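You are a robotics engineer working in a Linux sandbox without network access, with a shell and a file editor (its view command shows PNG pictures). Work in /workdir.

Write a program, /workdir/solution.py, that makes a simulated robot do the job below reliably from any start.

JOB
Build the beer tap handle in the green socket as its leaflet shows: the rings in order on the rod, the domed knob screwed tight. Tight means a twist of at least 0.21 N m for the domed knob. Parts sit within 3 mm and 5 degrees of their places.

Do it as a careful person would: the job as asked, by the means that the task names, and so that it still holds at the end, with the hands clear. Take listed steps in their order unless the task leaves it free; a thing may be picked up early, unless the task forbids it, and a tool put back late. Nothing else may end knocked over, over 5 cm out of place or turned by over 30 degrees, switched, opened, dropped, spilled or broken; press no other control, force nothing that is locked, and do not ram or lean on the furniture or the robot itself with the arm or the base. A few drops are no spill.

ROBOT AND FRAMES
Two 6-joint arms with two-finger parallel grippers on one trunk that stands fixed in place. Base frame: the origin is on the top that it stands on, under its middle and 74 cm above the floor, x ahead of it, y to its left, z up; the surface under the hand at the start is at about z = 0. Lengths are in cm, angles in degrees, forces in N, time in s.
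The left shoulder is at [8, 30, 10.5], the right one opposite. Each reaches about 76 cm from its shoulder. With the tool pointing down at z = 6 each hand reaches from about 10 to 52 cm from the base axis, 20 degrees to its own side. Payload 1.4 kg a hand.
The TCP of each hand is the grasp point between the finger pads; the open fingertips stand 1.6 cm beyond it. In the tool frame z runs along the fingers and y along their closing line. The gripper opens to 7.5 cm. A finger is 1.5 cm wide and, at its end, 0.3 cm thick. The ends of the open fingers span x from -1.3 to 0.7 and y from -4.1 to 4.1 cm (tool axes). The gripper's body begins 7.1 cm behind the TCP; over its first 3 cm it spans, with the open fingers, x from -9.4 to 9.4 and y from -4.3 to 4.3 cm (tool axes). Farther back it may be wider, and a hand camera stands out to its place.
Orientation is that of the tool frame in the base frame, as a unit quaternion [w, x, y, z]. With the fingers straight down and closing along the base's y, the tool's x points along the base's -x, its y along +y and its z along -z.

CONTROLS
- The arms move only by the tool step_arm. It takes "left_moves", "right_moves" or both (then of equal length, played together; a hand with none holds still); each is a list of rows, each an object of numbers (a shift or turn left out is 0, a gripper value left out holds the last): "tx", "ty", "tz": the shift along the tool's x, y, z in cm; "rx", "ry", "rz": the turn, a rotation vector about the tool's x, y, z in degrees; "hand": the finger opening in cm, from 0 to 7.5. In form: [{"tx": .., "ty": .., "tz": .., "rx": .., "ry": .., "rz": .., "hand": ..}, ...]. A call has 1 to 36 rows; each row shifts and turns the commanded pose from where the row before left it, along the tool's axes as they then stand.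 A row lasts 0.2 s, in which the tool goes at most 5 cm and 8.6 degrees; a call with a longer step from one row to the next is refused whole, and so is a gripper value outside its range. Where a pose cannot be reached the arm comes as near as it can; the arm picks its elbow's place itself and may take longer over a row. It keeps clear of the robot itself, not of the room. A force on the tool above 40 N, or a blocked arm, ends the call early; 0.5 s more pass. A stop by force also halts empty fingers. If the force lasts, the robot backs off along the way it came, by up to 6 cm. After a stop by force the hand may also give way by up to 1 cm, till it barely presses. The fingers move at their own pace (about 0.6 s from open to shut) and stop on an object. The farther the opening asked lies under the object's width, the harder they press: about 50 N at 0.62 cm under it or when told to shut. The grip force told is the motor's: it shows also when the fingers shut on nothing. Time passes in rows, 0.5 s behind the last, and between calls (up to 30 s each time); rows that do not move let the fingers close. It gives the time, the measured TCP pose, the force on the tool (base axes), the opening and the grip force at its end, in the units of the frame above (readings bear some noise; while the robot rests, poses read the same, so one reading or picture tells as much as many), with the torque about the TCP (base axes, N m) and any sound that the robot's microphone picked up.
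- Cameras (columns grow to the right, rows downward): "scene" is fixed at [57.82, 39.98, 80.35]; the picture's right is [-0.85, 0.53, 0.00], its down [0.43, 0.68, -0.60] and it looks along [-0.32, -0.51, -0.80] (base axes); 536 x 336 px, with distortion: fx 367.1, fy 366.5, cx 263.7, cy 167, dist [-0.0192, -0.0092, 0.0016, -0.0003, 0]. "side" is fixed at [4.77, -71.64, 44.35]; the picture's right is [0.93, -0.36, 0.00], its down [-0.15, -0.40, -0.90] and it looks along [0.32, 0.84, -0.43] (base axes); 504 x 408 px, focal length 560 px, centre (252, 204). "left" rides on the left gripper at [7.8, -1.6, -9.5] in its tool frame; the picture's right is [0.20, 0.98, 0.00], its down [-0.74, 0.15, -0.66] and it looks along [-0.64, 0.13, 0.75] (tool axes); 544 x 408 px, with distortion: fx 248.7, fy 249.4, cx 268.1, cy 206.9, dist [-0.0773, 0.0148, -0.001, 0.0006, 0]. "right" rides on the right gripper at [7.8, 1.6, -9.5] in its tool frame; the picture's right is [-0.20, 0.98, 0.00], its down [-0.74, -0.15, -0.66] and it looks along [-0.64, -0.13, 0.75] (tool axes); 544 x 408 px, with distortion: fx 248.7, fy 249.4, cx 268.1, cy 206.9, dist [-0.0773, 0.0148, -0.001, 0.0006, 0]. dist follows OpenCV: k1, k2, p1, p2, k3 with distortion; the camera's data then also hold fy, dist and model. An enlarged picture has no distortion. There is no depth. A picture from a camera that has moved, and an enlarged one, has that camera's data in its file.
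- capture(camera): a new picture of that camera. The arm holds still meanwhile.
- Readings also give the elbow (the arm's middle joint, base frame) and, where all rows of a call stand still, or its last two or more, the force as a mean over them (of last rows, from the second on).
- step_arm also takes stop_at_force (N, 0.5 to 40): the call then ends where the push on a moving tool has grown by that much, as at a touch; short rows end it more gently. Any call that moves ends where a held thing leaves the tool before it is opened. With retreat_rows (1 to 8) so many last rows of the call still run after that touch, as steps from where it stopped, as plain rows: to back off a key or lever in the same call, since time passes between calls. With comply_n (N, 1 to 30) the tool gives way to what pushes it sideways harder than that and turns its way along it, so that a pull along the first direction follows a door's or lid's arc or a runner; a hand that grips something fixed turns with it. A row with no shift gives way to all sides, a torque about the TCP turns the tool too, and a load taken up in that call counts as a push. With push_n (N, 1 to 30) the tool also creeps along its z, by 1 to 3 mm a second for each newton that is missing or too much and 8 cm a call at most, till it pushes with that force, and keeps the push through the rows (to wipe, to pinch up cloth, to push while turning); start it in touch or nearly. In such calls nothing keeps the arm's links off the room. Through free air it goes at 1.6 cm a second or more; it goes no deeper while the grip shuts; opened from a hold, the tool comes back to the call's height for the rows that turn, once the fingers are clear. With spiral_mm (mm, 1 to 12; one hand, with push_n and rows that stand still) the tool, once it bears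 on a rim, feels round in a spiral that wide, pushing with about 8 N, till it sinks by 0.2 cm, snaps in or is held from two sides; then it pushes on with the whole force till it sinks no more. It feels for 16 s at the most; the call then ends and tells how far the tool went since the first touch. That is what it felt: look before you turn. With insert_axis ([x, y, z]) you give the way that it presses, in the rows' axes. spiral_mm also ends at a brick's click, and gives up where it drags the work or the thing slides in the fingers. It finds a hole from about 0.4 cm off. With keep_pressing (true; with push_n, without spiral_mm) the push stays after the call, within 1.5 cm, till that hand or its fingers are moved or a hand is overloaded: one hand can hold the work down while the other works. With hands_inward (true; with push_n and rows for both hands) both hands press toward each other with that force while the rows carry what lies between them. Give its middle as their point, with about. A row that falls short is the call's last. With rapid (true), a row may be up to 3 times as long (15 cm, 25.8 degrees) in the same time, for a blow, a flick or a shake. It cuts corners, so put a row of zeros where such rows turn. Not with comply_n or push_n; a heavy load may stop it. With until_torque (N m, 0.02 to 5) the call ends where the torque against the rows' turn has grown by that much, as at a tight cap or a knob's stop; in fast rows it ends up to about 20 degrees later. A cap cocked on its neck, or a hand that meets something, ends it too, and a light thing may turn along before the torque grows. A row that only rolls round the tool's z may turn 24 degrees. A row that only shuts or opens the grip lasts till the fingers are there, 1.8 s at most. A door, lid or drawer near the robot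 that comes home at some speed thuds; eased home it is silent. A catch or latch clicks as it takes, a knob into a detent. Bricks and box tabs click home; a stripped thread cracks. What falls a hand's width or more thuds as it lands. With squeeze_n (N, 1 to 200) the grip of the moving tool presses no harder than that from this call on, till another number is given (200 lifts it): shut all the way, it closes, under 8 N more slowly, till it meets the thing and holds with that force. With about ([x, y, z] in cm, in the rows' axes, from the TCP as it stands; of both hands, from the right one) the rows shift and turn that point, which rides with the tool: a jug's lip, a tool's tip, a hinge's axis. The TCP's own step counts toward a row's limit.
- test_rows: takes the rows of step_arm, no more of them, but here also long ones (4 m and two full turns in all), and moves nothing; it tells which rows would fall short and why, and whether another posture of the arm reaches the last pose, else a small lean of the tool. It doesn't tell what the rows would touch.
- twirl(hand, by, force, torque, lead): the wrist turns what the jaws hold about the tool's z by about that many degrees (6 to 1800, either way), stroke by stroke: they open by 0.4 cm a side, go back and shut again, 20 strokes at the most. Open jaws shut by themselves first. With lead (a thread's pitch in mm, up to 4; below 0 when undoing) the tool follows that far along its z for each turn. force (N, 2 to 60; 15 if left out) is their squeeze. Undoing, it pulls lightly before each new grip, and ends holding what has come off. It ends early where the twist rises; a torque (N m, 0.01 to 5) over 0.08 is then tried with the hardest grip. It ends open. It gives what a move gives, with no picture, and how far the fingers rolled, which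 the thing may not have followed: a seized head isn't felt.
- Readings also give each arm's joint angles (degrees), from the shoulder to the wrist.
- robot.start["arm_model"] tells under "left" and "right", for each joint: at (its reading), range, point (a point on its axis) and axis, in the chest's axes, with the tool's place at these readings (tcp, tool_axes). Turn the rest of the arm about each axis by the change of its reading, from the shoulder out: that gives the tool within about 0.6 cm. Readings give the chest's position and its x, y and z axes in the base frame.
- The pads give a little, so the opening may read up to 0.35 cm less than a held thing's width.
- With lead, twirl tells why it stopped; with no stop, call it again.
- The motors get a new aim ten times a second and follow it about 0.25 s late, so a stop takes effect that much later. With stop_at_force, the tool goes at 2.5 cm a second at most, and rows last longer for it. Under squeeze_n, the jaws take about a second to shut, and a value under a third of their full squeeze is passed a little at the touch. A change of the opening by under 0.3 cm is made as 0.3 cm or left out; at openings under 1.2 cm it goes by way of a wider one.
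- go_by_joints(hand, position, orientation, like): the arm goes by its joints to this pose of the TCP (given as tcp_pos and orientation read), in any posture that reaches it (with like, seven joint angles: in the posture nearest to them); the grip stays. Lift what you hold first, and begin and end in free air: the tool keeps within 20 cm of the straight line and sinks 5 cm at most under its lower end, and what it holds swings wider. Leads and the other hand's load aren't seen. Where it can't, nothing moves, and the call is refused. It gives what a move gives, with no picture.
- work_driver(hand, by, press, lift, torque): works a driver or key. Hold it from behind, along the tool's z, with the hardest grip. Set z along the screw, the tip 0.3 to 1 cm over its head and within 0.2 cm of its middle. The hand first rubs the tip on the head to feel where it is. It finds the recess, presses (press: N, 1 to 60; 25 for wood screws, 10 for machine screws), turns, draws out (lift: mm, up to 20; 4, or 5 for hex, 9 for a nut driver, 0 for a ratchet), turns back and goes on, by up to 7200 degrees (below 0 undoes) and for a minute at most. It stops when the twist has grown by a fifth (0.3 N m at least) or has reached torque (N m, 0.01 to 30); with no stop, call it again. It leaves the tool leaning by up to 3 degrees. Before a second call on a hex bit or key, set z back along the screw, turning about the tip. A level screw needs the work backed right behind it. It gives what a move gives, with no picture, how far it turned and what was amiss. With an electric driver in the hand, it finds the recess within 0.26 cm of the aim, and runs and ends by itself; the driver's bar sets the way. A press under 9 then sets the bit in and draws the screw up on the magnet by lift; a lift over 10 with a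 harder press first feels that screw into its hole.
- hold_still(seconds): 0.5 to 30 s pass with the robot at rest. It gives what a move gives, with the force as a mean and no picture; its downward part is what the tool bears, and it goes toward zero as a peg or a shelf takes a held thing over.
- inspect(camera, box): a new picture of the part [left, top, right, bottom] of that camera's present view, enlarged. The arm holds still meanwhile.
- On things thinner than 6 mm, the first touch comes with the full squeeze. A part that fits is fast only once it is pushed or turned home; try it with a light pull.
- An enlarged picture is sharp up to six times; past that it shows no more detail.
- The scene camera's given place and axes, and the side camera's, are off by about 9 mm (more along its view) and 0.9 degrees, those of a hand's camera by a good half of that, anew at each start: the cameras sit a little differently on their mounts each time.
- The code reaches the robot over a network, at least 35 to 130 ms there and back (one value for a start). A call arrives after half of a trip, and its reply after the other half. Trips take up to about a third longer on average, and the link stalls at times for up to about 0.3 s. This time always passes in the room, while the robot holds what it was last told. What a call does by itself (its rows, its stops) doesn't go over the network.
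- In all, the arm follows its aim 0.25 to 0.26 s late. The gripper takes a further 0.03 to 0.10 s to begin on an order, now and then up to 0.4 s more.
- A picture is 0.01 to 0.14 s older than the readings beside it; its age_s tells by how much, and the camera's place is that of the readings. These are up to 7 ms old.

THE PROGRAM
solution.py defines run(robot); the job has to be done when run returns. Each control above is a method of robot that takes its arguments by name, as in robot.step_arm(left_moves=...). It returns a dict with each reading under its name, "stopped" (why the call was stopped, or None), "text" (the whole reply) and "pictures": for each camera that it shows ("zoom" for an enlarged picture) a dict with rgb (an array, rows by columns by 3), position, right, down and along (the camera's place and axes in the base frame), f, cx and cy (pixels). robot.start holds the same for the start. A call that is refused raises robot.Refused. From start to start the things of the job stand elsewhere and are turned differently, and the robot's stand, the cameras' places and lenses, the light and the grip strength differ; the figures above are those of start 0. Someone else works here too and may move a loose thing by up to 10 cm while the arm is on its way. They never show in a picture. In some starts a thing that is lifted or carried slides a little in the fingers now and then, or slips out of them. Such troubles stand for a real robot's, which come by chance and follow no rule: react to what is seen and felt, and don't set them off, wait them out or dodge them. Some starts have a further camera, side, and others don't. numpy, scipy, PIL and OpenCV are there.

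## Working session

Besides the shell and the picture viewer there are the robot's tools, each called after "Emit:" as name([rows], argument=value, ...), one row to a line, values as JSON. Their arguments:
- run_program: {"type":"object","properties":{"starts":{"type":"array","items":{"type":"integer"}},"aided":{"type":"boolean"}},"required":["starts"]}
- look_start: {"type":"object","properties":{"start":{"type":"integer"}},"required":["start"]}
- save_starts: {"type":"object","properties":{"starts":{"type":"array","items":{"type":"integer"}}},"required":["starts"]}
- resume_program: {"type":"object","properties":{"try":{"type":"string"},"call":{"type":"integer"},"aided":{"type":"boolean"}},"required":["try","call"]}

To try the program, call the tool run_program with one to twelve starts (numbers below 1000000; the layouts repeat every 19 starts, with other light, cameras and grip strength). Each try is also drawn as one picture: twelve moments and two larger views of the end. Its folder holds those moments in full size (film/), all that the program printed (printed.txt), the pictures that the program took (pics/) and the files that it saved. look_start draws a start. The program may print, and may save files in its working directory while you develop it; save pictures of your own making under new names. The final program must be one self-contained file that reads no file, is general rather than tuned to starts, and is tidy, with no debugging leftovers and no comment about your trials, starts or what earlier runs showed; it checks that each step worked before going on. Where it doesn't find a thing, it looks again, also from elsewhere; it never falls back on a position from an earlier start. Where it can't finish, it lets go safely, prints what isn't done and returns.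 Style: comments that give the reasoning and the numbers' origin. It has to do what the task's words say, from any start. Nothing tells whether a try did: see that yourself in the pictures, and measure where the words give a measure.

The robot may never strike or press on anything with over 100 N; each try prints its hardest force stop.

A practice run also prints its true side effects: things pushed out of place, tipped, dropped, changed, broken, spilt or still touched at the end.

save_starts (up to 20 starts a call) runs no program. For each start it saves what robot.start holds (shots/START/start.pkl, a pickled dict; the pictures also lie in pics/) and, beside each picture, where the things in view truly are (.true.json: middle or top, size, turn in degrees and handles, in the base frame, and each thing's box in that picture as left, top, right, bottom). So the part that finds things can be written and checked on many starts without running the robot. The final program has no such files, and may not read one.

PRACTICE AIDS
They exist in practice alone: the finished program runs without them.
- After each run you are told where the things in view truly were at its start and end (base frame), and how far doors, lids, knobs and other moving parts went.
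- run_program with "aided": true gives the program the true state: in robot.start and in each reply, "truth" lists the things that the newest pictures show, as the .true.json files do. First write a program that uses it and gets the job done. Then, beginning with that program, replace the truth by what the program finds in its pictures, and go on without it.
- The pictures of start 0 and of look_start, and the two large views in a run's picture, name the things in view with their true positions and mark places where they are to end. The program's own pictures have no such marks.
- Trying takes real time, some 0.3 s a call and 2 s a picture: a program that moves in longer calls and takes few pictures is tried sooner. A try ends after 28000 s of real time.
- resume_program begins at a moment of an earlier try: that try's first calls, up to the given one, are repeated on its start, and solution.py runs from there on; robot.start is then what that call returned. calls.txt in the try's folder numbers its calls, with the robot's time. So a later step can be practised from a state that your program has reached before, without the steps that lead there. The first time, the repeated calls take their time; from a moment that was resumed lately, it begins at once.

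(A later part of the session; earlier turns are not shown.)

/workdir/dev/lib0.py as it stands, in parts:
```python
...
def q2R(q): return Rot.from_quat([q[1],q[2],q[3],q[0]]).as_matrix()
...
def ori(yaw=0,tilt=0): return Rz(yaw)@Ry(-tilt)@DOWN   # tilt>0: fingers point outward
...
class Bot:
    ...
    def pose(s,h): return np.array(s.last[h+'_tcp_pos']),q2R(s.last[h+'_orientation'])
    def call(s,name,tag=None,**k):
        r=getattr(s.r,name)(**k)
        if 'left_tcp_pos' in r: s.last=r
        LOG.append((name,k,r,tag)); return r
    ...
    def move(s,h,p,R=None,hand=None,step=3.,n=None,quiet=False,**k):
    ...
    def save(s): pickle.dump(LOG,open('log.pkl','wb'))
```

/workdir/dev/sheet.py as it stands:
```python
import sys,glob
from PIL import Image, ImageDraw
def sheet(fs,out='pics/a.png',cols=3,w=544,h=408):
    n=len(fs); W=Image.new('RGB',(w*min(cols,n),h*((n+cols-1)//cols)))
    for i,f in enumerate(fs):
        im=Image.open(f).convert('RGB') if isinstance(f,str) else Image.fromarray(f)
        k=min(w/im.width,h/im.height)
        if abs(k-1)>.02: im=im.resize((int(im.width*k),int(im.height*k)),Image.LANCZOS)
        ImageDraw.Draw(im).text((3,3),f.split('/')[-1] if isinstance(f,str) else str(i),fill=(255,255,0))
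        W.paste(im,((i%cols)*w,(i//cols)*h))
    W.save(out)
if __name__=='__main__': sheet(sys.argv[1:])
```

```bash
cd /workdir; cat > dev/cam0.py <<'E'
import cv2
MOUNT={}
def proj(pic,P):
    P=np.atleast_2d(P)-pic['position']
    x=P@pic['right']/(P@pic['along']); y=P@pic['down']/(P@pic['along'])
    if 'dist' in pic:
        k1,k2,p1,p2,k3=pic['dist']; r2=x*x+y*y; g=1+k1*r2+k2*r2**2+k3*r2**3
        x,y=x*g+2*p1*x*y+p2*(r2+2*x*x),y*g+p1*(r2+2*y*y)+2*p2*x*y
    return np.c_[pic['cx']+pic['f']*x,pic['cy']+pic.get('fy',pic['f'])*y]
def campose(b,h):
    if h not in ('left','right'): return b.r.start['pictures'][h]
    s=b.r.start; pic=dict(s['pictures'][h]); p0=np.array(s[h+'_tcp_pos']); R0=q2R(s[h+'_orientation']); p,R=b.pose(h)
    pic['position']=p+R@R0.T@(pic['position']-p0)
    for k in('right','down','along'): pic[k]=R@R0.T@pic[k]
    return pic
def zoom(b,h,P,size,tag=None):
    pic=campose(b,h); u,v=proj(pic,P)[0]; d=np.linalg.norm(np.array(P)-pic['position']); w=size/d*pic['f']/2
    H,W=pic['rgb'].shape[:2]; hh=w*H/W
    box=[int(max(0,u-w)),int(max(0,v-hh)),int(min(W,u+w)),int(min(H,v+hh))]
    try: return b.call('inspect',tag,camera=h,box=box)
    except b.r.Refused as e: print('refused',box,e)
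E
cat > dev/exp2.py <<'E'
def run(robot):
    b=Bot(robot)
    T={t['name']:np.array(t['centre']) for t in robot.start['truth']}
    rod=T['core rod']; S=rod+[-5,12,-7.6]
    b.move('right',[33,-30,14],ori(0,0))
    def at(r,az,z,yaw,tilt,h='right'):
        y0=-30 if h=='right' else 30
        b.move(h,[6+r*np.cos(np.radians(az)),y0+r*np.sin(np.radians(az)),z],ori(az+yaw,tilt))
    at(30,12,20,0,30)
    zoom(b,'right',rod+[0,0,7],7); b.call('capture',camera='right')
    at(32,12,16,0,30)
    zoom(b,'right',rod+[0,0,7],5); 
    at(32,12,8,0,20)
    zoom(b,'right',rod+[0,0,-6],10); b.call('capture',camera='right')
    at(32,12,4,0,30)
    zoom(b,'right',rod+[0,0,-6],8)
    at(30,32,8,0,10)
    for r,az,z,yaw,tilt in [(35,32,6,0,0),(36,32,7,0,25),(36,32,12,0,10),(38,32,18,0,15),(38,32,18,40,25),(36,34,12,-45,15),(36,36,8,50,10),(30,40,14,0,10)]:
        at(r,az,z,yaw,tilt)
        zoom(b,'right',S,18); b.call('capture',camera='right')
    at(30,40,14,0,0)
    b.move('right',[30,-12,13],ori(0,0))
    zoom(b,'side',[33,-12,19],26)
    b.move('right',[30,-12,13],ori(0,0),hand=1); b.move('right',[30,-12,13],n=3)
    zoom(b,'side',[31,-12,15],12)
    b.move('right',[30,-12,13],ori(90,0),hand=4); b.move('right',[30,-12,13],n=3)
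    zoom(b,'side',[31,-12,19],26)
    zoom(b,'side',[31,-12,15],12)
    b.move('right',[30,-12,13],ori(-90,0))
    zoom(b,'side',[31,-12,19],26)
    b.call('capture',camera='right')
    b.save()
E
cat dev/lib0.py dev/cam0.py dev/exp2.py > solution.py
```

```text
(no output)
```

Emit:
run_program(starts=[12], aided=true)

```text
start 12: the program ran to its end; ended at 39 s after 49 calls; force stops 0; side effects: none; picture: runs/004_start12/film.png
truly, at the start (base frame, cm): core rod middle [43.0, -22.0, 8.6], turned -70.0 degrees; brown foot ring middle [19.6, -9.1, 1.1], turned 11.0 degrees; pale ring middle [46.7, -13.4, 0.8], turned -100.0 degrees; red cone ring middle [41.2, 10.6, 1.2], turned 143.0 degrees; black ring middle [39.9, 2.8, 0.8], turned -153.0 degrees; label barrel middle [32.6, 2.2, 1.5], turned 73.0 degrees; oak shoulder ring middle [27.4, -32.2, 0.8], turned 83.0 degrees; domed knob middle [24.0, 4.8, 1.6], turned 89.0 degrees; wide green sleeve middle [41.5, 24.0, 3.8], turned 90.0 degrees; red sleeve middle [34.5, 33.0, 3.8], turned 90.0 degrees; black thumb nut middle [37.5, 46.0, 12.5], turned -90.0 degrees; clamp washer middle [37.5, 46.0, 10.7], turned 90.0 degrees; worn sleeve middle [37.5, 46.0, 6.2], turned 90.0 degrees; pale slat middle [21.9, -45.5, 2.3], turned 0.0 degrees; leaflet middle [61.9, 46.0, 13.3], turned -90.0 degrees; pale slat middle [21.9, -49.8, 2.3], turned 0.0 degrees
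truly, at the end (base frame, cm): core rod middle [43.0, -22.0, 8.6], turned -70.0 degrees; brown foot ring middle [19.6, -9.1, 1.1], turned 11.0 degrees; pale ring middle [46.7, -13.4, 0.8], turned -100.0 degrees; red cone ring middle [41.2, 10.6, 1.2], turned 143.0 degrees; black ring middle [39.9, 2.8, 0.8], turned -153.0 degrees; label barrel middle [32.6, 2.2, 1.5], turned 73.0 degrees; oak shoulder ring middle [27.4, -32.2, 0.8], turned 83.0 degrees; domed knob middle [24.0, 4.8, 1.6], turned 89.0 degrees; wide green sleeve middle [41.5, 24.0, 3.8], turned 90.0 degrees; red sleeve middle [34.5, 33.0, 3.8], turned 90.0 degrees; black thumb nut middle [37.5, 46.0, 12.5], turned -90.0 degrees; clamp washer middle [37.5, 46.0, 10.7], turned 90.0 degrees; worn sleeve middle [37.5, 46.0, 6.2], turned 90.0 degrees; leaflet middle [61.9, 46.0, 13.3], turned -90.0 degrees; leaflet middle [61.9, -10.0, 13.3], turned -90.0 degrees; pale slat middle [21.9, -45.5, 2.3], turned 0.0 degrees
right cmd [ 33. -30.  14.] err [ 0.22  0.19 -0.24] rot [ 0.34  0.8  -0.23] F [4.5, 0.8, 1.7] w 7.51 None []
right cmd [ 35.34 -23.76  20.  ] err [ 0.02  0.01 -0.03] rot [ 0.18  0.66 -0.05] F [2.7, -0.6, 1.9] w 7.51 None []
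right cmd [ 37.3  -23.35  16.  ] err [-0.18 -0.03  0.41] rot [ 0.44 -0.26 -0.24] F [-0.6, 0.2, 2.3] w 7.51 None []
right cmd [ 37.3  -23.35   8.  ] err [ 0.01 -0.01  0.62] rot [ 0.26 -0.49  0.05] F [-1.3, -1.3, 0.3] w 7.51 None []
right cmd [ 37.3  -23.35   4.  ] err [0.01 0.02 0.01] rot [0.07 0.29 0.03] F [1.4, 0.1, 1.1] w 7.51 None []
right cmd [ 31.44 -14.1    8.  ] err [-0.03 -0.31 -0.1 ] rot [-0.15 -0.3  -0.1 ] F [-3.1, -3.2, -1.3] w 7.51 None []
right cmd [ 35.68 -11.45   6.  ] err [-0.09 -0.31  0.16] rot [-0.09 -0.5   0.05] F [-4.2, -3.4, -1.8] w 7.51 None []
right cmd [ 36.53 -10.92   7.  ] err [ 0.15 -0.14 -0.12] rot [-0.36  0.78 -0.3 ] F [4.3, 2.2, 1.4] w 7.51 None []
right cmd [ 36.53 -10.92  12.  ] err [-0.15 -0.29  0.02] rot [ 0.03 -0.5  -0.07] F [-4.6, -4.4, -2.3] w 7.51 None []
right cmd [38.23 -9.86 18.  ] err [-0.08 -0.25  0.11] rot [ 0.05 -0.17 -0.04] F [-5.6, -4.0, -4.0] w 7.51 None []
right cmd [38.23 -9.86 18.  ] err [ 0.22  0.14 -0.28] rot [-0.64  0.34 -0.37] F [2.9, 2.0, 1.7] w 7.51 None []
right cmd [35.85 -9.87 12.  ] err [ 0.19 -0.05  0.42] rot [ 0.88 -0.68  0.35] F [-1.2, -1.2, -0.7] w 7.51 None []
right cmd [35.12 -8.84  8.  ] err [ 0.29 -0.17  0.38] rot [ 0.28 -0.95 -1.05] F [-0.7, -1.9, 0.4] w 7.51 None []
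right cmd [ 28.98 -10.72  14.  ] err [ 0.21  0.02 -0.27] rot [0.   0.35 0.16] F [3.8, 1.2, 1.6] w 7.51 None []
right cmd [ 28.98 -10.72  14.  ] err [-0.12 -0.24  0.06] rot [ 0.33 -0.24  0.24] F [-4.0, -4.1, -3.0] w 7.51 None []
right cmd [ 30. -12.  13.] err [-0.04  0.   -0.22] rot [-0.34  0.57  0.92] F [3.3, 2.9, 0.7] w 7.51 None []
right cmd [ 30. -12.  13.] err [-0.03  0.01 -0.19] rot [-0.23  0.34  0.57] F [1.0, 1.8, 0.7] w 0.99 None []
right cmd [ 30. -12.  13.] err [-0.03  0.01 -0.19] rot [-0.23  0.34  0.46] F [1.6, 1.3, 0.9] w 0.99 None []
right cmd [ 30. -12.  13.] err [ 0.09 -0.13 -0.24] rot [-0.32  0.49 -0.81] F [3.9, 1.8, 0.5] w 4.01 None []
right cmd [ 30. -12.  13.] err [ 0.08 -0.13 -0.25] rot [-0.32  0.49 -0.81] F [2.8, 1.7, 2.2] w 4.01 None []
right cmd [ 30. -12.  13.] err [ 0.16 -0.22 -0.11] rot [-0.08  0.24  1.62] F [2.7, -0.8, 1.3] w 4.01 None []
```

```bash
cd /workdir; ls runs/004_start12/pics/*.png | xargs -n1 basename | tr '\n' ' '; fs=($(ls runs/004_start12/pics/*.png | tail -n +5)); python3 dev/sheet.py ${fs[@]:0:6} ${fs[@]:22:6}; cp pics/a.png pics/b.png;  python3 dev/sheet.py ${fs[6]} ${fs[8]} ${fs[10]} ${fs[12]} ${fs[13]} ${fs[14]} ${fs[16]} ${fs[18]} ${fs[20]}
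```

```text
000_left.png 000_right.png 000_scene.png 000_side.png 003_zoom.png 004_right.png 006_zoom.png 009_zoom.png 010_right.png 012_zoom.png 015_zoom.png 016_right.png 019_zoom.png 020_right.png 022_zoom.png 023_right.png 025_zoom.png 026_right.png 028_zoom.png 029_right.png 032_zoom.png 033_right.png 035_zoom.png 036_right.png 039_zoom.png 040_right.png 043_zoom.png 047_zoom.png 050_zoom.png 051_zoom.png 054_zoom.png 055_right.png 
```

View /workdir/pics/b.png

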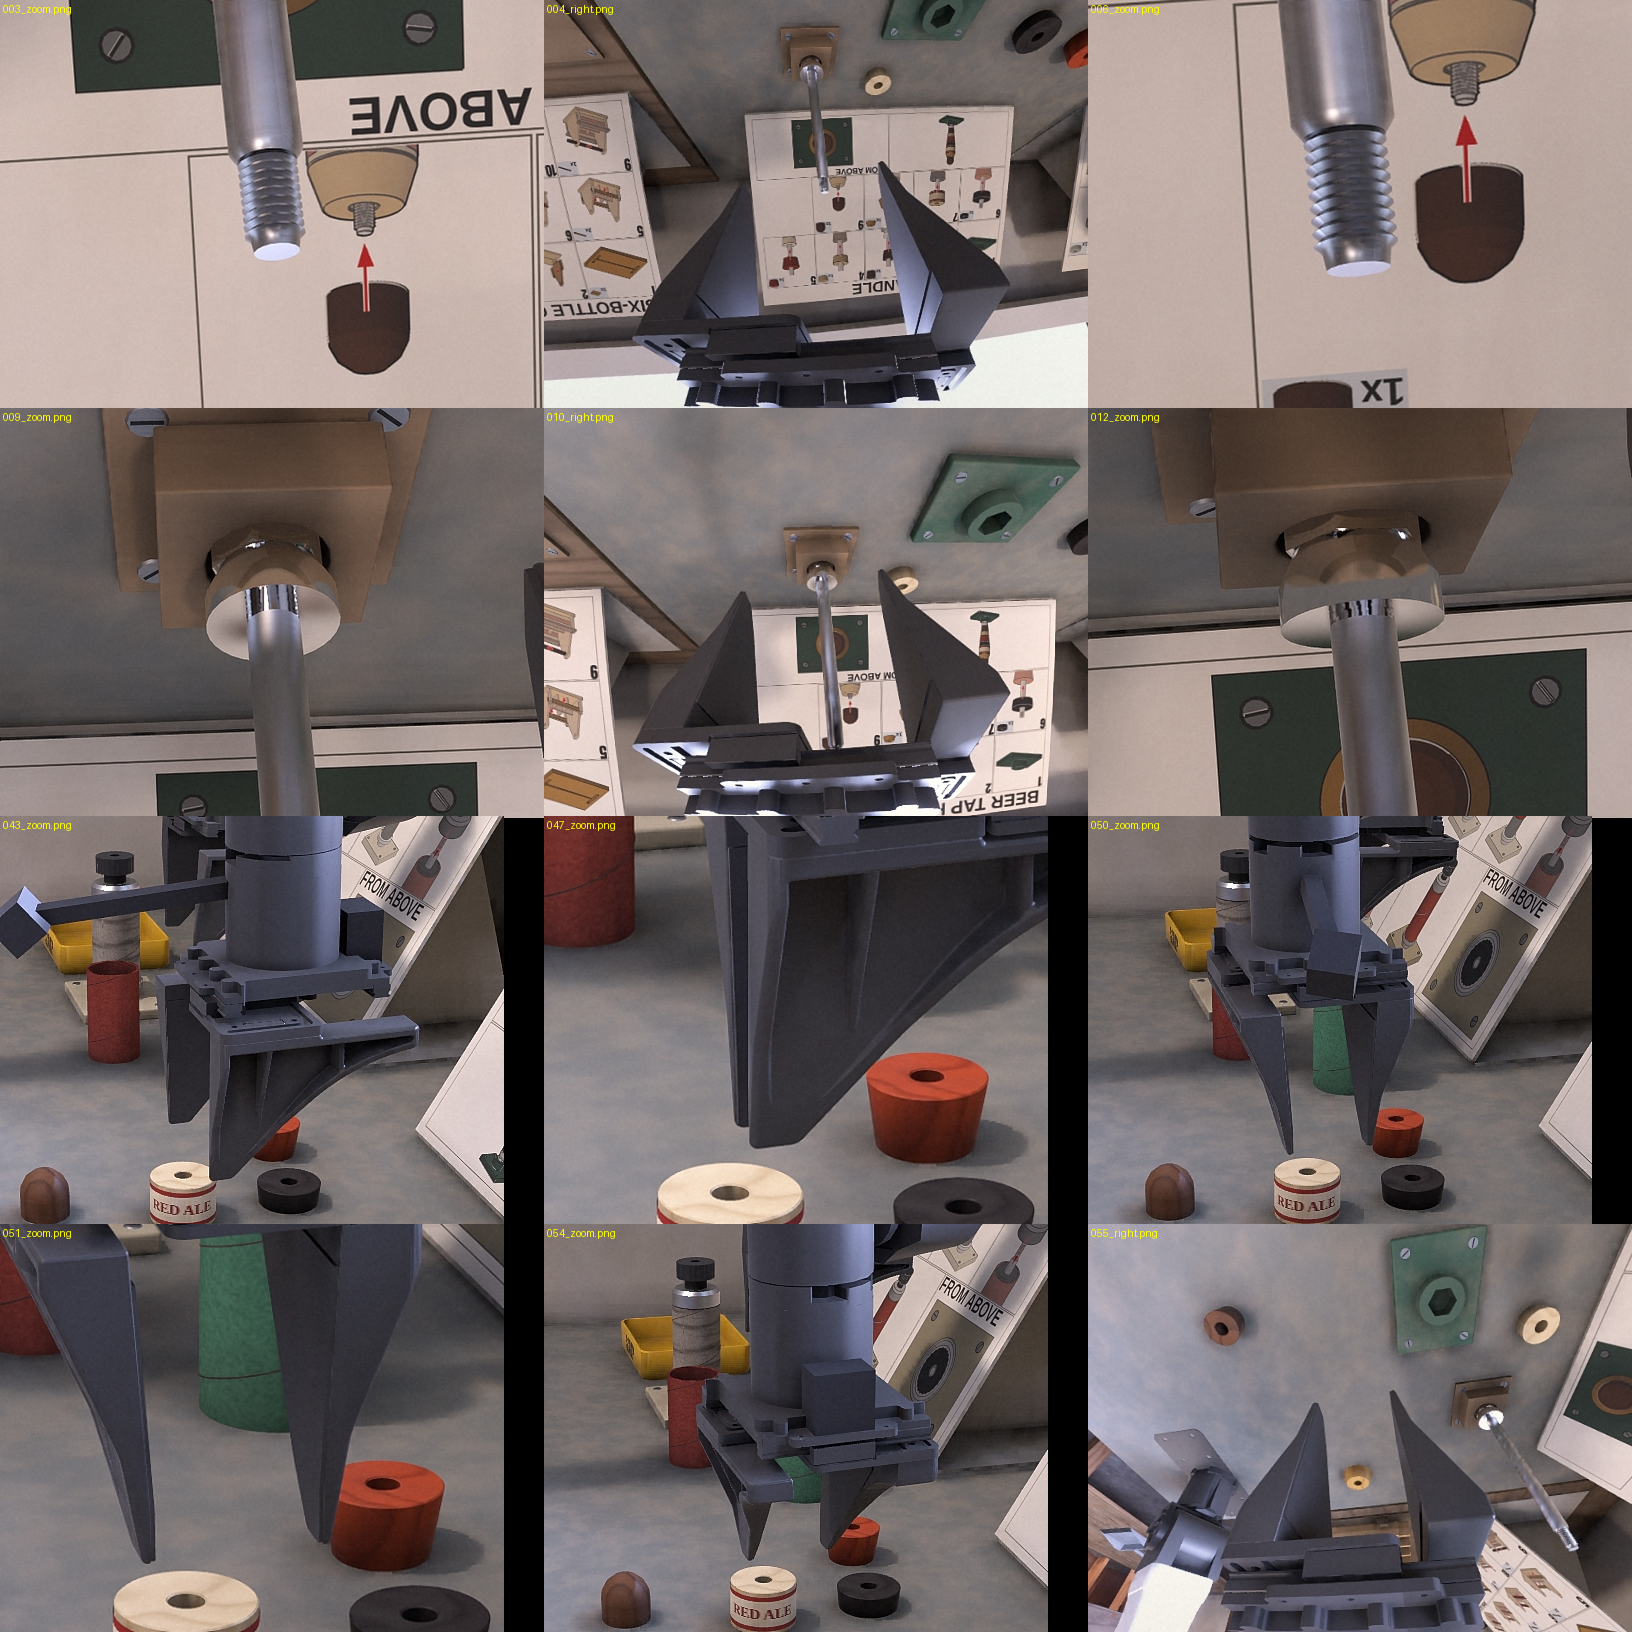

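View /workdir/pics/a.png

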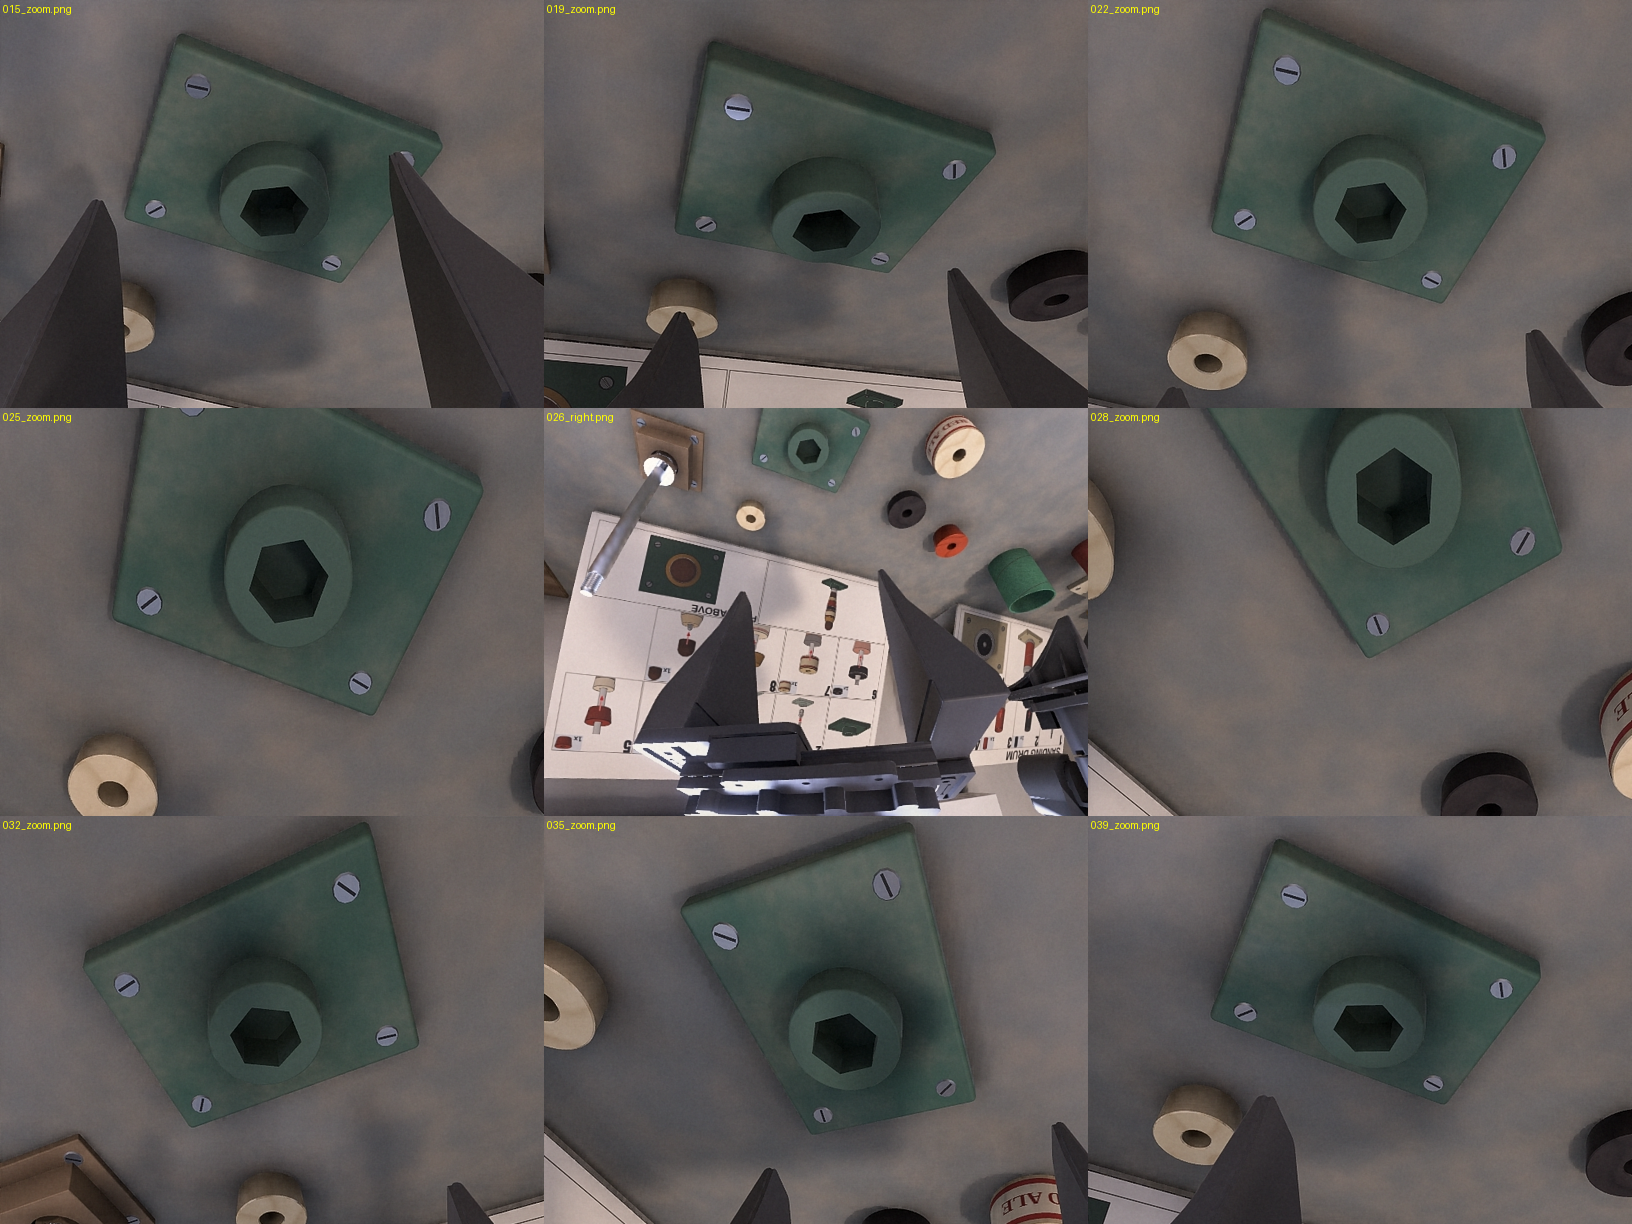

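```bash
cd /workdir; cat > dev/t2.py <<'E'
exec(open('dev/lib0.py').read()); exec(open('dev/kin.py').read()); exec(open('dev/cam0.py').read())
from scipy import ndimage as ndi
from scipy.optimize import least_squares
L=pickle.load(open('runs/004_start12/log.pkl','rb'))
Z=[(r,r['pictures']['zoom']) for n,k,r,t in L if n=='inspect' and k['camera']=='right'][4:]
print(Z[0][0].keys(), {k:v for k,v in Z[0][1].items() if k!='rgb'})
obs=[]
for r,p in Z:
    im=cv2.GaussianBlur(p['rgb'].astype(np.float32),(0,0),.8)+4
    g=np.log(im[...,1]/im[...,0])
    m=g>0.2; lab,n=ndi.label(m); m=lab==np.argmax(np.bincount(lab.ravel())[1:])+1
    holes=ndi.binary_fill_holes(m)&~m
    lab,n=ndi.label(holes); S=[]
    for i in range(1,n+1):
        ys,xs=np.nonzero(lab==i)
        if len(xs)>80 and im[ys,xs,1].mean()>60: S.append((xs.mean(),ys.mean(),len(xs)))
    dark=ndi.binary_opening((im[...,1]<52)&ndi.binary_erosion(ndi.binary_fill_holes(m),iterations=12),iterations=2)
    lab,n=ndi.label(dark); d=lab==np.argmax(np.bincount(lab.ravel())[1:])+1
    c=max(cv2.findContours(d.astype(np.uint8),0,1)[0],key=len); hx=cv2.approxPolyDP(cv2.convexHull(c),4,True)[:,0]
    def back(uv,z):
        d=p['along']+(uv[0]-p['cx'])/p['f']*p['right']+(uv[1]-p['cy'])/p['f']*p['down']; return (p['position']+d*(z-p['position'][2])/d[2])[:2]
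    print([back(s,0.8) for s in S],len(hx),np.mean([back(h,2) for h in hx],0))
    obs.append((r,p,S,hx,back))
E
python3 dev/t2.py
```

```text
dict_keys(['stopped', 'text', '2.14 times; it has an f, cx and cy of its own', 'truth', 'pictures']) {'position': array([ 28.03, -14.44,  15.53]), 'right': array([-0.35,  0.94, -0.  ]), 'down': array([0.7 , 0.26, 0.66]), 'along': array([ 0.62,  0.23, -0.75]), 'f': 531.8, 'cx': 247.2, 'cy': 250.1, 'age_s': 0.076}Traceback (most recent call last):
  File "/workdir/dev/t2.py", line 18, in <module>
    lab,n=ndi.label(dark); d=lab==np.argmax(np.bincount(lab.ravel())[1:])+1
                                  ~~~~~~~~~^^^^^^^^^^^^^^^^^^^^^^^^^^^^^^
    return _wrapfunc(a, 'argmax', axis=axis, out=out, **kwds)
    return bound(*args, **kwds)
ValueError: attempt to get argmax of an empty sequence
```

```bash
cd /workdir; cat > dev/t2.py <<'E'
exec(open('dev/lib0.py').read()); exec(open('dev/kin.py').read()); exec(open('dev/cam0.py').read())
from scipy import ndimage as ndi
from scipy.optimize import least_squares
L=pickle.load(open('runs/004_start12/log.pkl','rb'))
Z=[r['pictures']['zoom'] for n,k,r,t in L if n=='inspect' and k['camera']=='right'][4:]
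F=[(r,r['pictures']['right']) for n,k,r,t in L if n=='capture' and k['camera']=='right'][2:]
# screws: near-right(-x,-y), near-left(-x,+y), far-left(+x,+y), far-right(+x,-y)
S=[[(197,87),None,(331,263),(155,209)],[(194,107),(410,170),(335,259),(162,224)],[(198,70),(416,157),(343,280),(156,219)],
[None,(437,107),(360,275),(149,193)],None,[(126,169),(346,71),(387,220),(202,288)],[(181,120),(342,68),(401,271),(279,299)],[(206,79),(413,173),(345,267),(157,196)]]
H=[[(240,203),(259,187),(293,186),(308,212),(288,237),(254,233)]]
def back(p,uv,z):
    d=p['along']+(uv[0]-p['cx'])/p['f']*p['right']+(uv[1]-p['cy'])/p['f']*p['down']; return (p['position']+d*(z-p['position'][2])/d[2])[:2]
for p,s in zip(Z,S):
    if s: print([back(p,u,0.8) for u in s if u])
print([back(Z[0],u,2) for u in H[0]])
print([back(Z[2],u,.7) for u in [(178,24),(457,139),(356,303),(124,231)]])
E
python3 dev/t2.py
```

```text
[array([ 34.83, -13.56]), array([39.76, -6.81]), array([ 39.59, -13.65])]
[array([ 35.02, -13.32]), array([35.18, -6.41]), array([39.95, -6.58]), array([ 39.72, -13.36])]
[array([ 34.79, -13.39]), array([34.91, -6.46]), array([39.76, -6.6 ]), array([ 39.59, -13.47])]
[array([34.76, -6.36]), array([39.67, -6.46]), array([ 39.52, -13.37])]
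[array([ 34.86, -13.5 ]), array([34.97, -6.6 ]), array([39.87, -6.66]), array([ 39.71, -13.5 ])]
[array([ 39.54, -13.48]), array([ 34.75, -13.37]), array([34.84, -6.53]), array([39.63, -6.67])]
[array([ 34.61, -13.6 ]), array([34.83, -6.67]), array([39.61, -6.83]), array([ 39.43, -13.69])]
[array([ 37.48, -11.26]), array([ 36.7 , -10.92]), array([36.31, -9.95]), array([37.06, -9.11]), array([38.24, -9.29]), array([ 38.47, -10.41])]
[array([ 33.94, -14.17]), array([34.05, -5.53]), array([40.61, -5.64]), array([ 40.44, -14.36])]
```

```bash
cd /workdir; cat > dev/vis0.py <<'E'
import cv2
from scipy import ndimage as ndi
from scipy.optimize import least_squares
def unit(v): return v/np.linalg.norm(v,axis=-1,keepdims=True)
def rotv(v): return cv2.Rodrigues(np.asarray(v,float))[0]
class View:
    def __init__(s,pic):
        s.rgb=pic['rgb']; s.pos=np.array(pic['position'],float)
        U,_,V=np.linalg.svd(np.array([pic['right'],pic['down'],pic['along']]).T); s.R=U@V
        s.f=np.array([pic['f'],pic.get('fy',pic['f'])]); s.c=np.array([pic['cx'],pic['cy']])-.5
        s.dist=np.array(pic.get('dist',np.zeros(5)),float)
        s.h,s.w=s.rgb.shape[:2]
        s.log=np.log(cv2.GaussianBlur(s.rgb.astype(np.float32),(0,0),.9)+20)
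    def px(s,P):
        Q=(np.asarray(P)-s.pos)@s.R; z=np.maximum(Q[...,2],.1); x=Q[...,0]/z; y=Q[...,1]/z
        if s.dist.any():
            k1,k2,p1,p2,k3=s.dist; r2=np.minimum(x*x+y*y,3); g=1+k1*r2+k2*r2**2+k3*r2**3
            x,y=x*g+2*p1*x*y+p2*(r2+2*x*x),y*g+p1*(r2+2*y*y)+2*p2*x*y
        return np.stack([x,y],-1)*s.f+s.c
    def ray(s,uv):
        uv=np.atleast_2d(np.array(uv,float)); xy=(uv-s.c)/s.f
        if s.dist.any(): xy=cv2.undistortPoints(xy[:,None],np.eye(3),s.dist)[:,0]
        return unit(np.c_[xy,np.ones(len(xy))]@s.R.T)
    def on(s,uv,z):
        d=s.ray(uv); return s.pos+d*((z-s.pos[2])/d[:,2:])
    def sample(s,uv,img=None):
        uv=np.asarray(uv,np.float32); img=s.log if img is None else img
        sh=uv.shape[:-1]; u=uv.reshape(sh[0],-1,2)
        return cv2.remap(img,u[...,0],u[...,1],cv2.INTER_LINEAR,borderMode=cv2.BORDER_REPLICATE).reshape(sh+img.shape[2:])
    def edges(s,uv,n,span):
        t=np.arange(-span-1,span+1.01,.5); tan=n[:,::-1]*[1,-1]
        prof=sum(s.sample(uv[:,None]+n[:,None]*t[:,None]+k*tan[:,None]) for k in(-1.5,0,1.5))/3
        g=np.linalg.norm(prof[:,4:]-prof[:,:-4],axis=2); t=t[2:-2]
        peak=np.zeros_like(g); peak[:,1:-1]=np.where((g[:,1:-1]>=g[:,:-2])&(g[:,1:-1]>g[:,2:]),g[:,1:-1],0)
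        k=np.clip(np.argmax(np.minimum(peak,.25)*np.exp(-.5*(t/(.6*span))**2),1),1,len(t)-2); i=np.arange(len(k))
        a,b,c=g[i,k-1],g[i,k],g[i,k+1]
        off=t[k]+.5*np.clip(.5*(a-c)/np.minimum(a-2*b+c,-1e-6),-1,1)
        inside=(uv>2).all(1)&(uv<[s.w-3,s.h-3]).all(1)
        return off,peak[i,k]*inside
def circle(c,r,a0=0,a1=2*np.pi,n=48):
    a=a0+(np.arange(n)+.5)/n*(a1-a0); z=0*a
    return np.array(c)+r*np.c_[np.cos(a),np.sin(a),z],np.c_[-np.sin(a),np.cos(a),z]
def seg(a,b,n=10):
    a=np.array(a,float);b=np.array(b,float); t=(np.arange(n)+.5)/n
    return a+t[:,None]*(b-a),np.tile(unit(b-a),(n,1))
def join(L): return np.vstack([l[0] for l in L]),np.vstack([l[1] for l in L])
def cone_outline(eye,r0,r1,h,hole):
    az=np.arctan2(eye[1],eye[0]); d=np.hypot(eye[0],eye[1]); k=(r1-r0)/h
    half=np.arccos(np.clip((r0+k*eye[2])/d,-1,1))
    L=[circle([0,0,h],r1,az,az+2*np.pi,48),circle([0,0,h],hole,az,az+2*np.pi,20),circle([0,0,0],r0,az-half,az+half,24)]
    for a in(az-half,az+half): L.append(seg([r0*np.cos(a),r0*np.sin(a),0],[r1*np.cos(a),r1*np.sin(a),h],6))
    return join(L)
def fit(curves,x0,sig,spans=(10,6,4,3,2,2),prior=None):
    """curves(x) -> list of (view, P, T)"""
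    x=np.array(x0,float); xp=x.copy() if prior is None else np.array(prior,float); sig=np.array(sig,float)
    def pix(x): return np.vstack([v.px(P) for v,P,T in curves(x)])
    for span in spans:
        E=[];N=[];W=[]
        for v,P,T in curves(x):
            uv=v.px(P); t=unit(v.px(P+.01*T)-uv+1e-9); n=t[:,::-1]*[-1,1]
            off,g=v.edges(uv,n,span); E.append(uv+n*off[:,None]);N.append(n);W.append(np.clip((g-.02)/.08,0,1))
        E=np.vstack(E);N=np.vstack(N);W=np.concatenate(W)
        u0=pix(x); r0=((u0-E)*N).sum(1); J=np.array([((pix(x+np.eye(len(x))[i]*1e-4)-u0)*N).sum(1)/1e-4 for i in range(len(x))]).T
        d=np.zeros(len(x)); sc=max(.5,span/4)
        for it in range(8):
            r=r0+J@d; w=W/(1+(r/sc)**2)**2/1.0**2
            H=J.T@(J*w[:,None])+np.diag(1/sig**2); d=-np.linalg.solve(H,J.T@(w*r0)+(x-xp)/sig**2)
        x=x+d
    r=r0+J@d
    return x,dict(good=np.mean((np.abs(r)<1)&(W>.2)),r=r,W=W,cov=np.linalg.inv(H))
def draw(v,P,im=None,col=(0,255,255),k=1):
    im=cv2.resize(v.rgb,None,fx=k,fy=k,interpolation=cv2.INTER_CUBIC) if im is None else im
    for u in (v.px(P)+.5)*k-.5:
        if 0<=u[0]<im.shape[1]-1 and 0<=u[1]<im.shape[0]-1: im[int(round(u[1])),int(round(u[0]))]=col
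    return im
E
cat > dev/t3.py <<'E'
exec(open('dev/lib0.py').read()); exec(open('dev/kin.py').read()); exec(open('dev/vis0.py').read()); from sheet import sheet
import copy
L=pickle.load(open('runs/004_start12/log.pkl','rb'))
Z=[View(r['pictures']['zoom']) for n,k,r,t in L if n=='inspect' and k['camera']=='right'][4:]
F=[View(r['pictures']['right']) for n,k,r,t in L if n=='capture' and k['camera']=='right'][2:10]
S=[[(197,87),None,(331,263),(155,209)],[(194,107),(410,170),(335,259),(162,224)],[(198,70),(416,157),(343,280),(156,219)],
[None,(437,107),(360,275),(149,193)],None,[(126,169),(346,71),(387,220),(202,288)],[(181,120),(342,68),(401,271),(279,299)],[(206,79),(413,173),(345,267),(157,196)]]
def sock(g,eye):
    sx,sy,sz,sr,hr,hz,px,py,pz,br=g
    Ls=[circle([a*sx,b*sy,sz],sr,n=12) for a,b in[(-1,-1),(-1,1),(1,1),(1,-1)]]
    c=[np.array([hr*np.cos(a),hr*np.sin(a),hz]) for a in np.radians(np.arange(7)*60+30)]
    Ls+=[seg(c[i],c[i+1],8) for i in range(6)]
    c=np.array([(-px,-py),(px,-py),(px,py),(-px,py),(-px,-py)])
    for i in range(4):
        m=(c[i]+c[i+1])/2; z=0 if (eye[:2]-m)@m>0 else pz
        Ls.append(seg([*(c[i]*.9+m*.1),z],[*(c[i+1]*.9+m*.1),z],14))
    return join(Ls)
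g=np.array([2.42,3.42,.85,.33,1.13,2.0,3.25,4.3,.7,1.8]); C=np.array([37.3,-10.05,0])
def moved(v,x):
    w=copy.copy(v); R=rotv(x[3:6]); w.R=R@v.R; w.pos=C+R@(v.pos-C)+x[:3]; return w
X=[]
use=[i for i in range(8) if S[i]]
for i in use:
    v=Z[i]; P=np.array([[a*g[0],b*g[1],g[2]] for a,b in[(-1,-1),(-1,1),(1,1),(1,-1)]])+C
    if i==6: P=P[[0,1,2,3]]
    ok=[j for j in range(4) if S[i][j]]
    pts=np.array([S[i][j] for j in ok]); u=v.px(P); idx=[np.argmin(np.linalg.norm(u-p,axis=1)) for p in pts]
    x=least_squares(lambda x:np.r_[(moved(v,x).px(P[idx])-pts).ravel(),x[:3]/.5,x[3:]/.03],np.zeros(6)).x; X.append(x)
def curves(x):
    out=[]
    for k,i in enumerate(use):
        w=moved(Z[i],x[10+6*k:16+6*k]); P,T=sock(x[:10],w.pos-C); out.append((w,P+C,T))
    return out
x,info=fit(curves,np.r_[g,np.ravel(X)],np.r_[[1]*10,([.5]*3+[.1]*3)*len(use)],spans=(12,12,8,6,4,3,2,2))
print(np.round(x[:10],3).tolist(),info['good']); X=x[10:].reshape(-1,6); print(np.c_[X[:,:3],np.degrees(X[:,3:])])
sheet([draw(*c[:2]) for c in curves(x)][:6])
E
PYTHONPATH=dev python3 dev/t3.py
```

```text
Traceback (most recent call last):
  File "/workdir/dev/t3.py", line 1, in <module>
    exec(open('dev/lib0.py').read()); exec(open('dev/kin.py').read()); exec(open('dev/vis0.py').read()); from sheet import sheet
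                                                                       ~~~~^^^^^^^^^^^^^^^^^^^^^^^^^^^^
  File "<string>", line 1, in <module>
ModuleNotFoundError: No module named 'cv2'
```

View /workdir/pics/a.png

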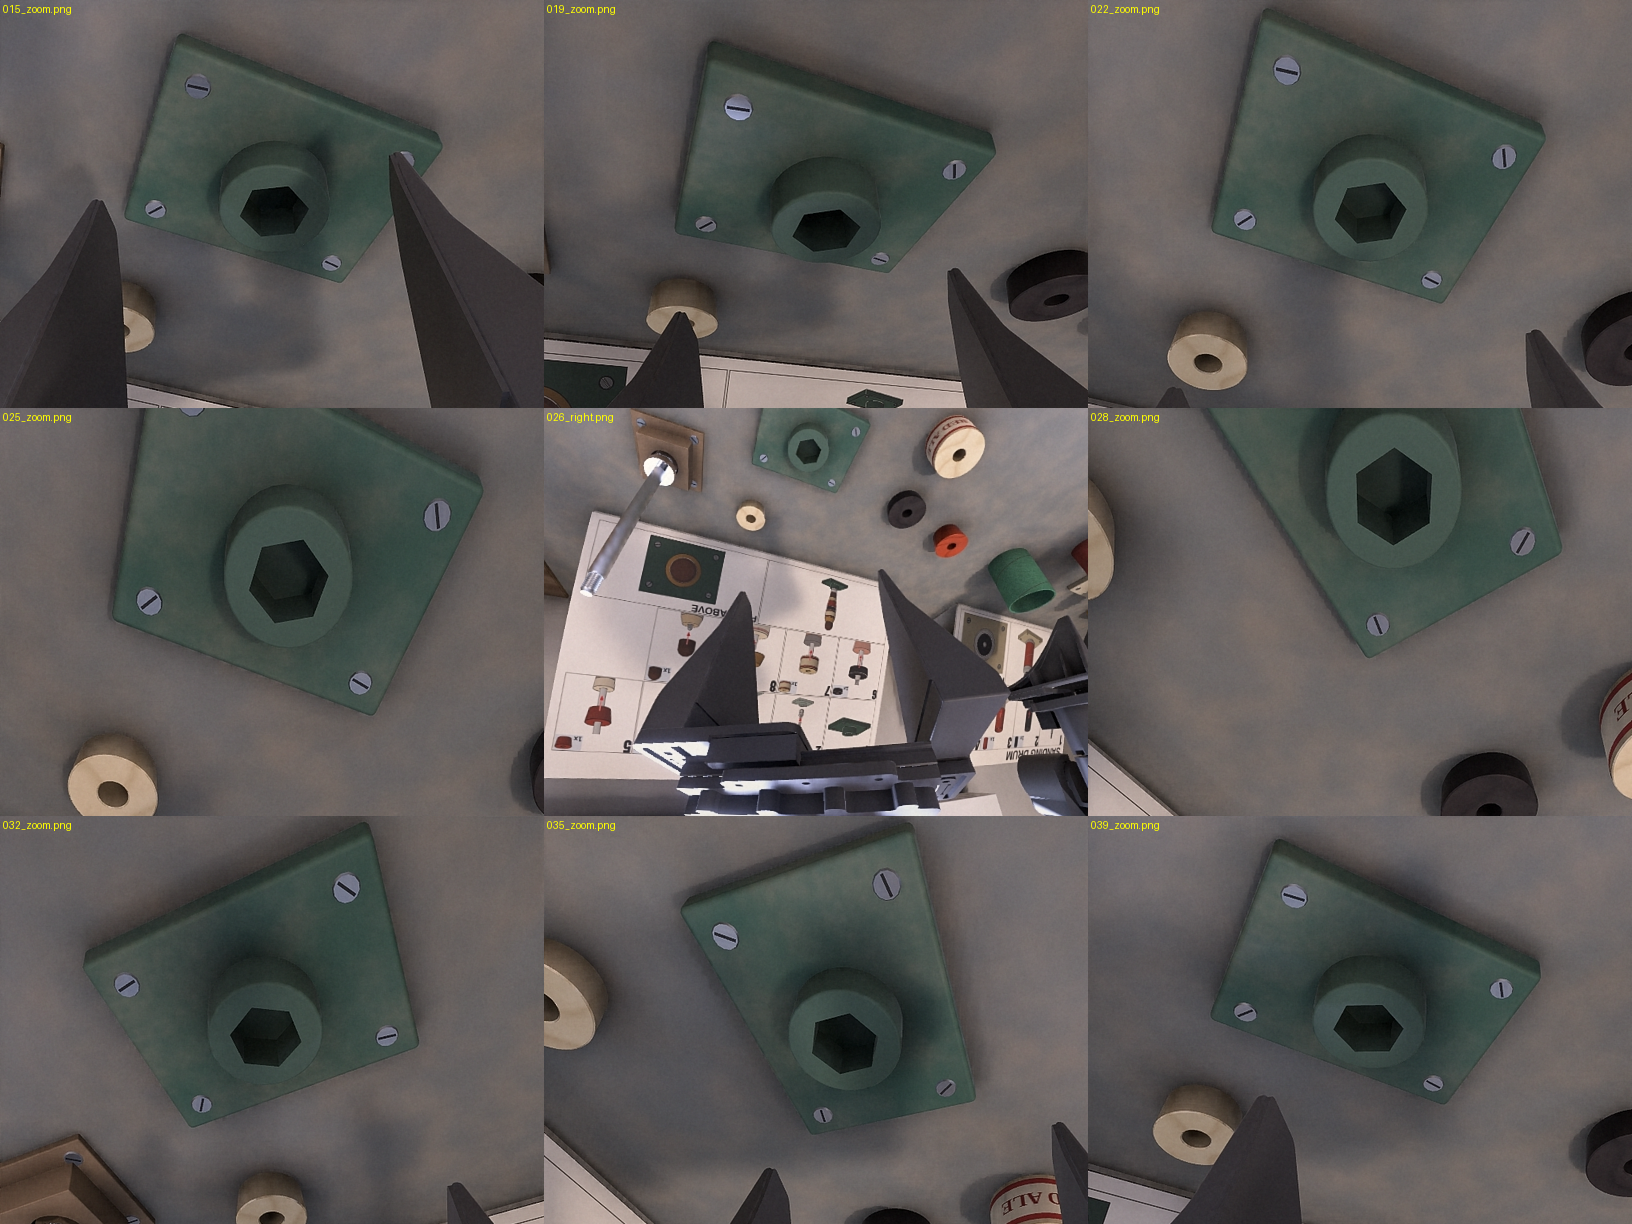

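```bash
cd /workdir; python3 dev/t3.py
```

```text
[2.425, 3.386, 1.047, 0.345, 1.064, 2.432, 3.305, 4.279, 0.987, 1.8] 0.6729323308270677
[[ 0.16  0.15  0.02 -0.54 -2.04  0.86]
 [-0.2  -0.18  0.25 -1.05 -1.54  0.4 ]
 [ 0.2  -0.03 -0.06 -0.6  -2.01  0.73]
 [ 0.38 -0.11 -0.36 -1.78 -2.1   0.36]
 [ 0.12 -0.03 -0.06 -0.5  -1.38  0.86]
 [ 0.08 -0.16  0.41 -1.9  -1.1   0.77]
 [ 0.38  0.18 -0.03 -0.92 -1.87  0.88]]
```

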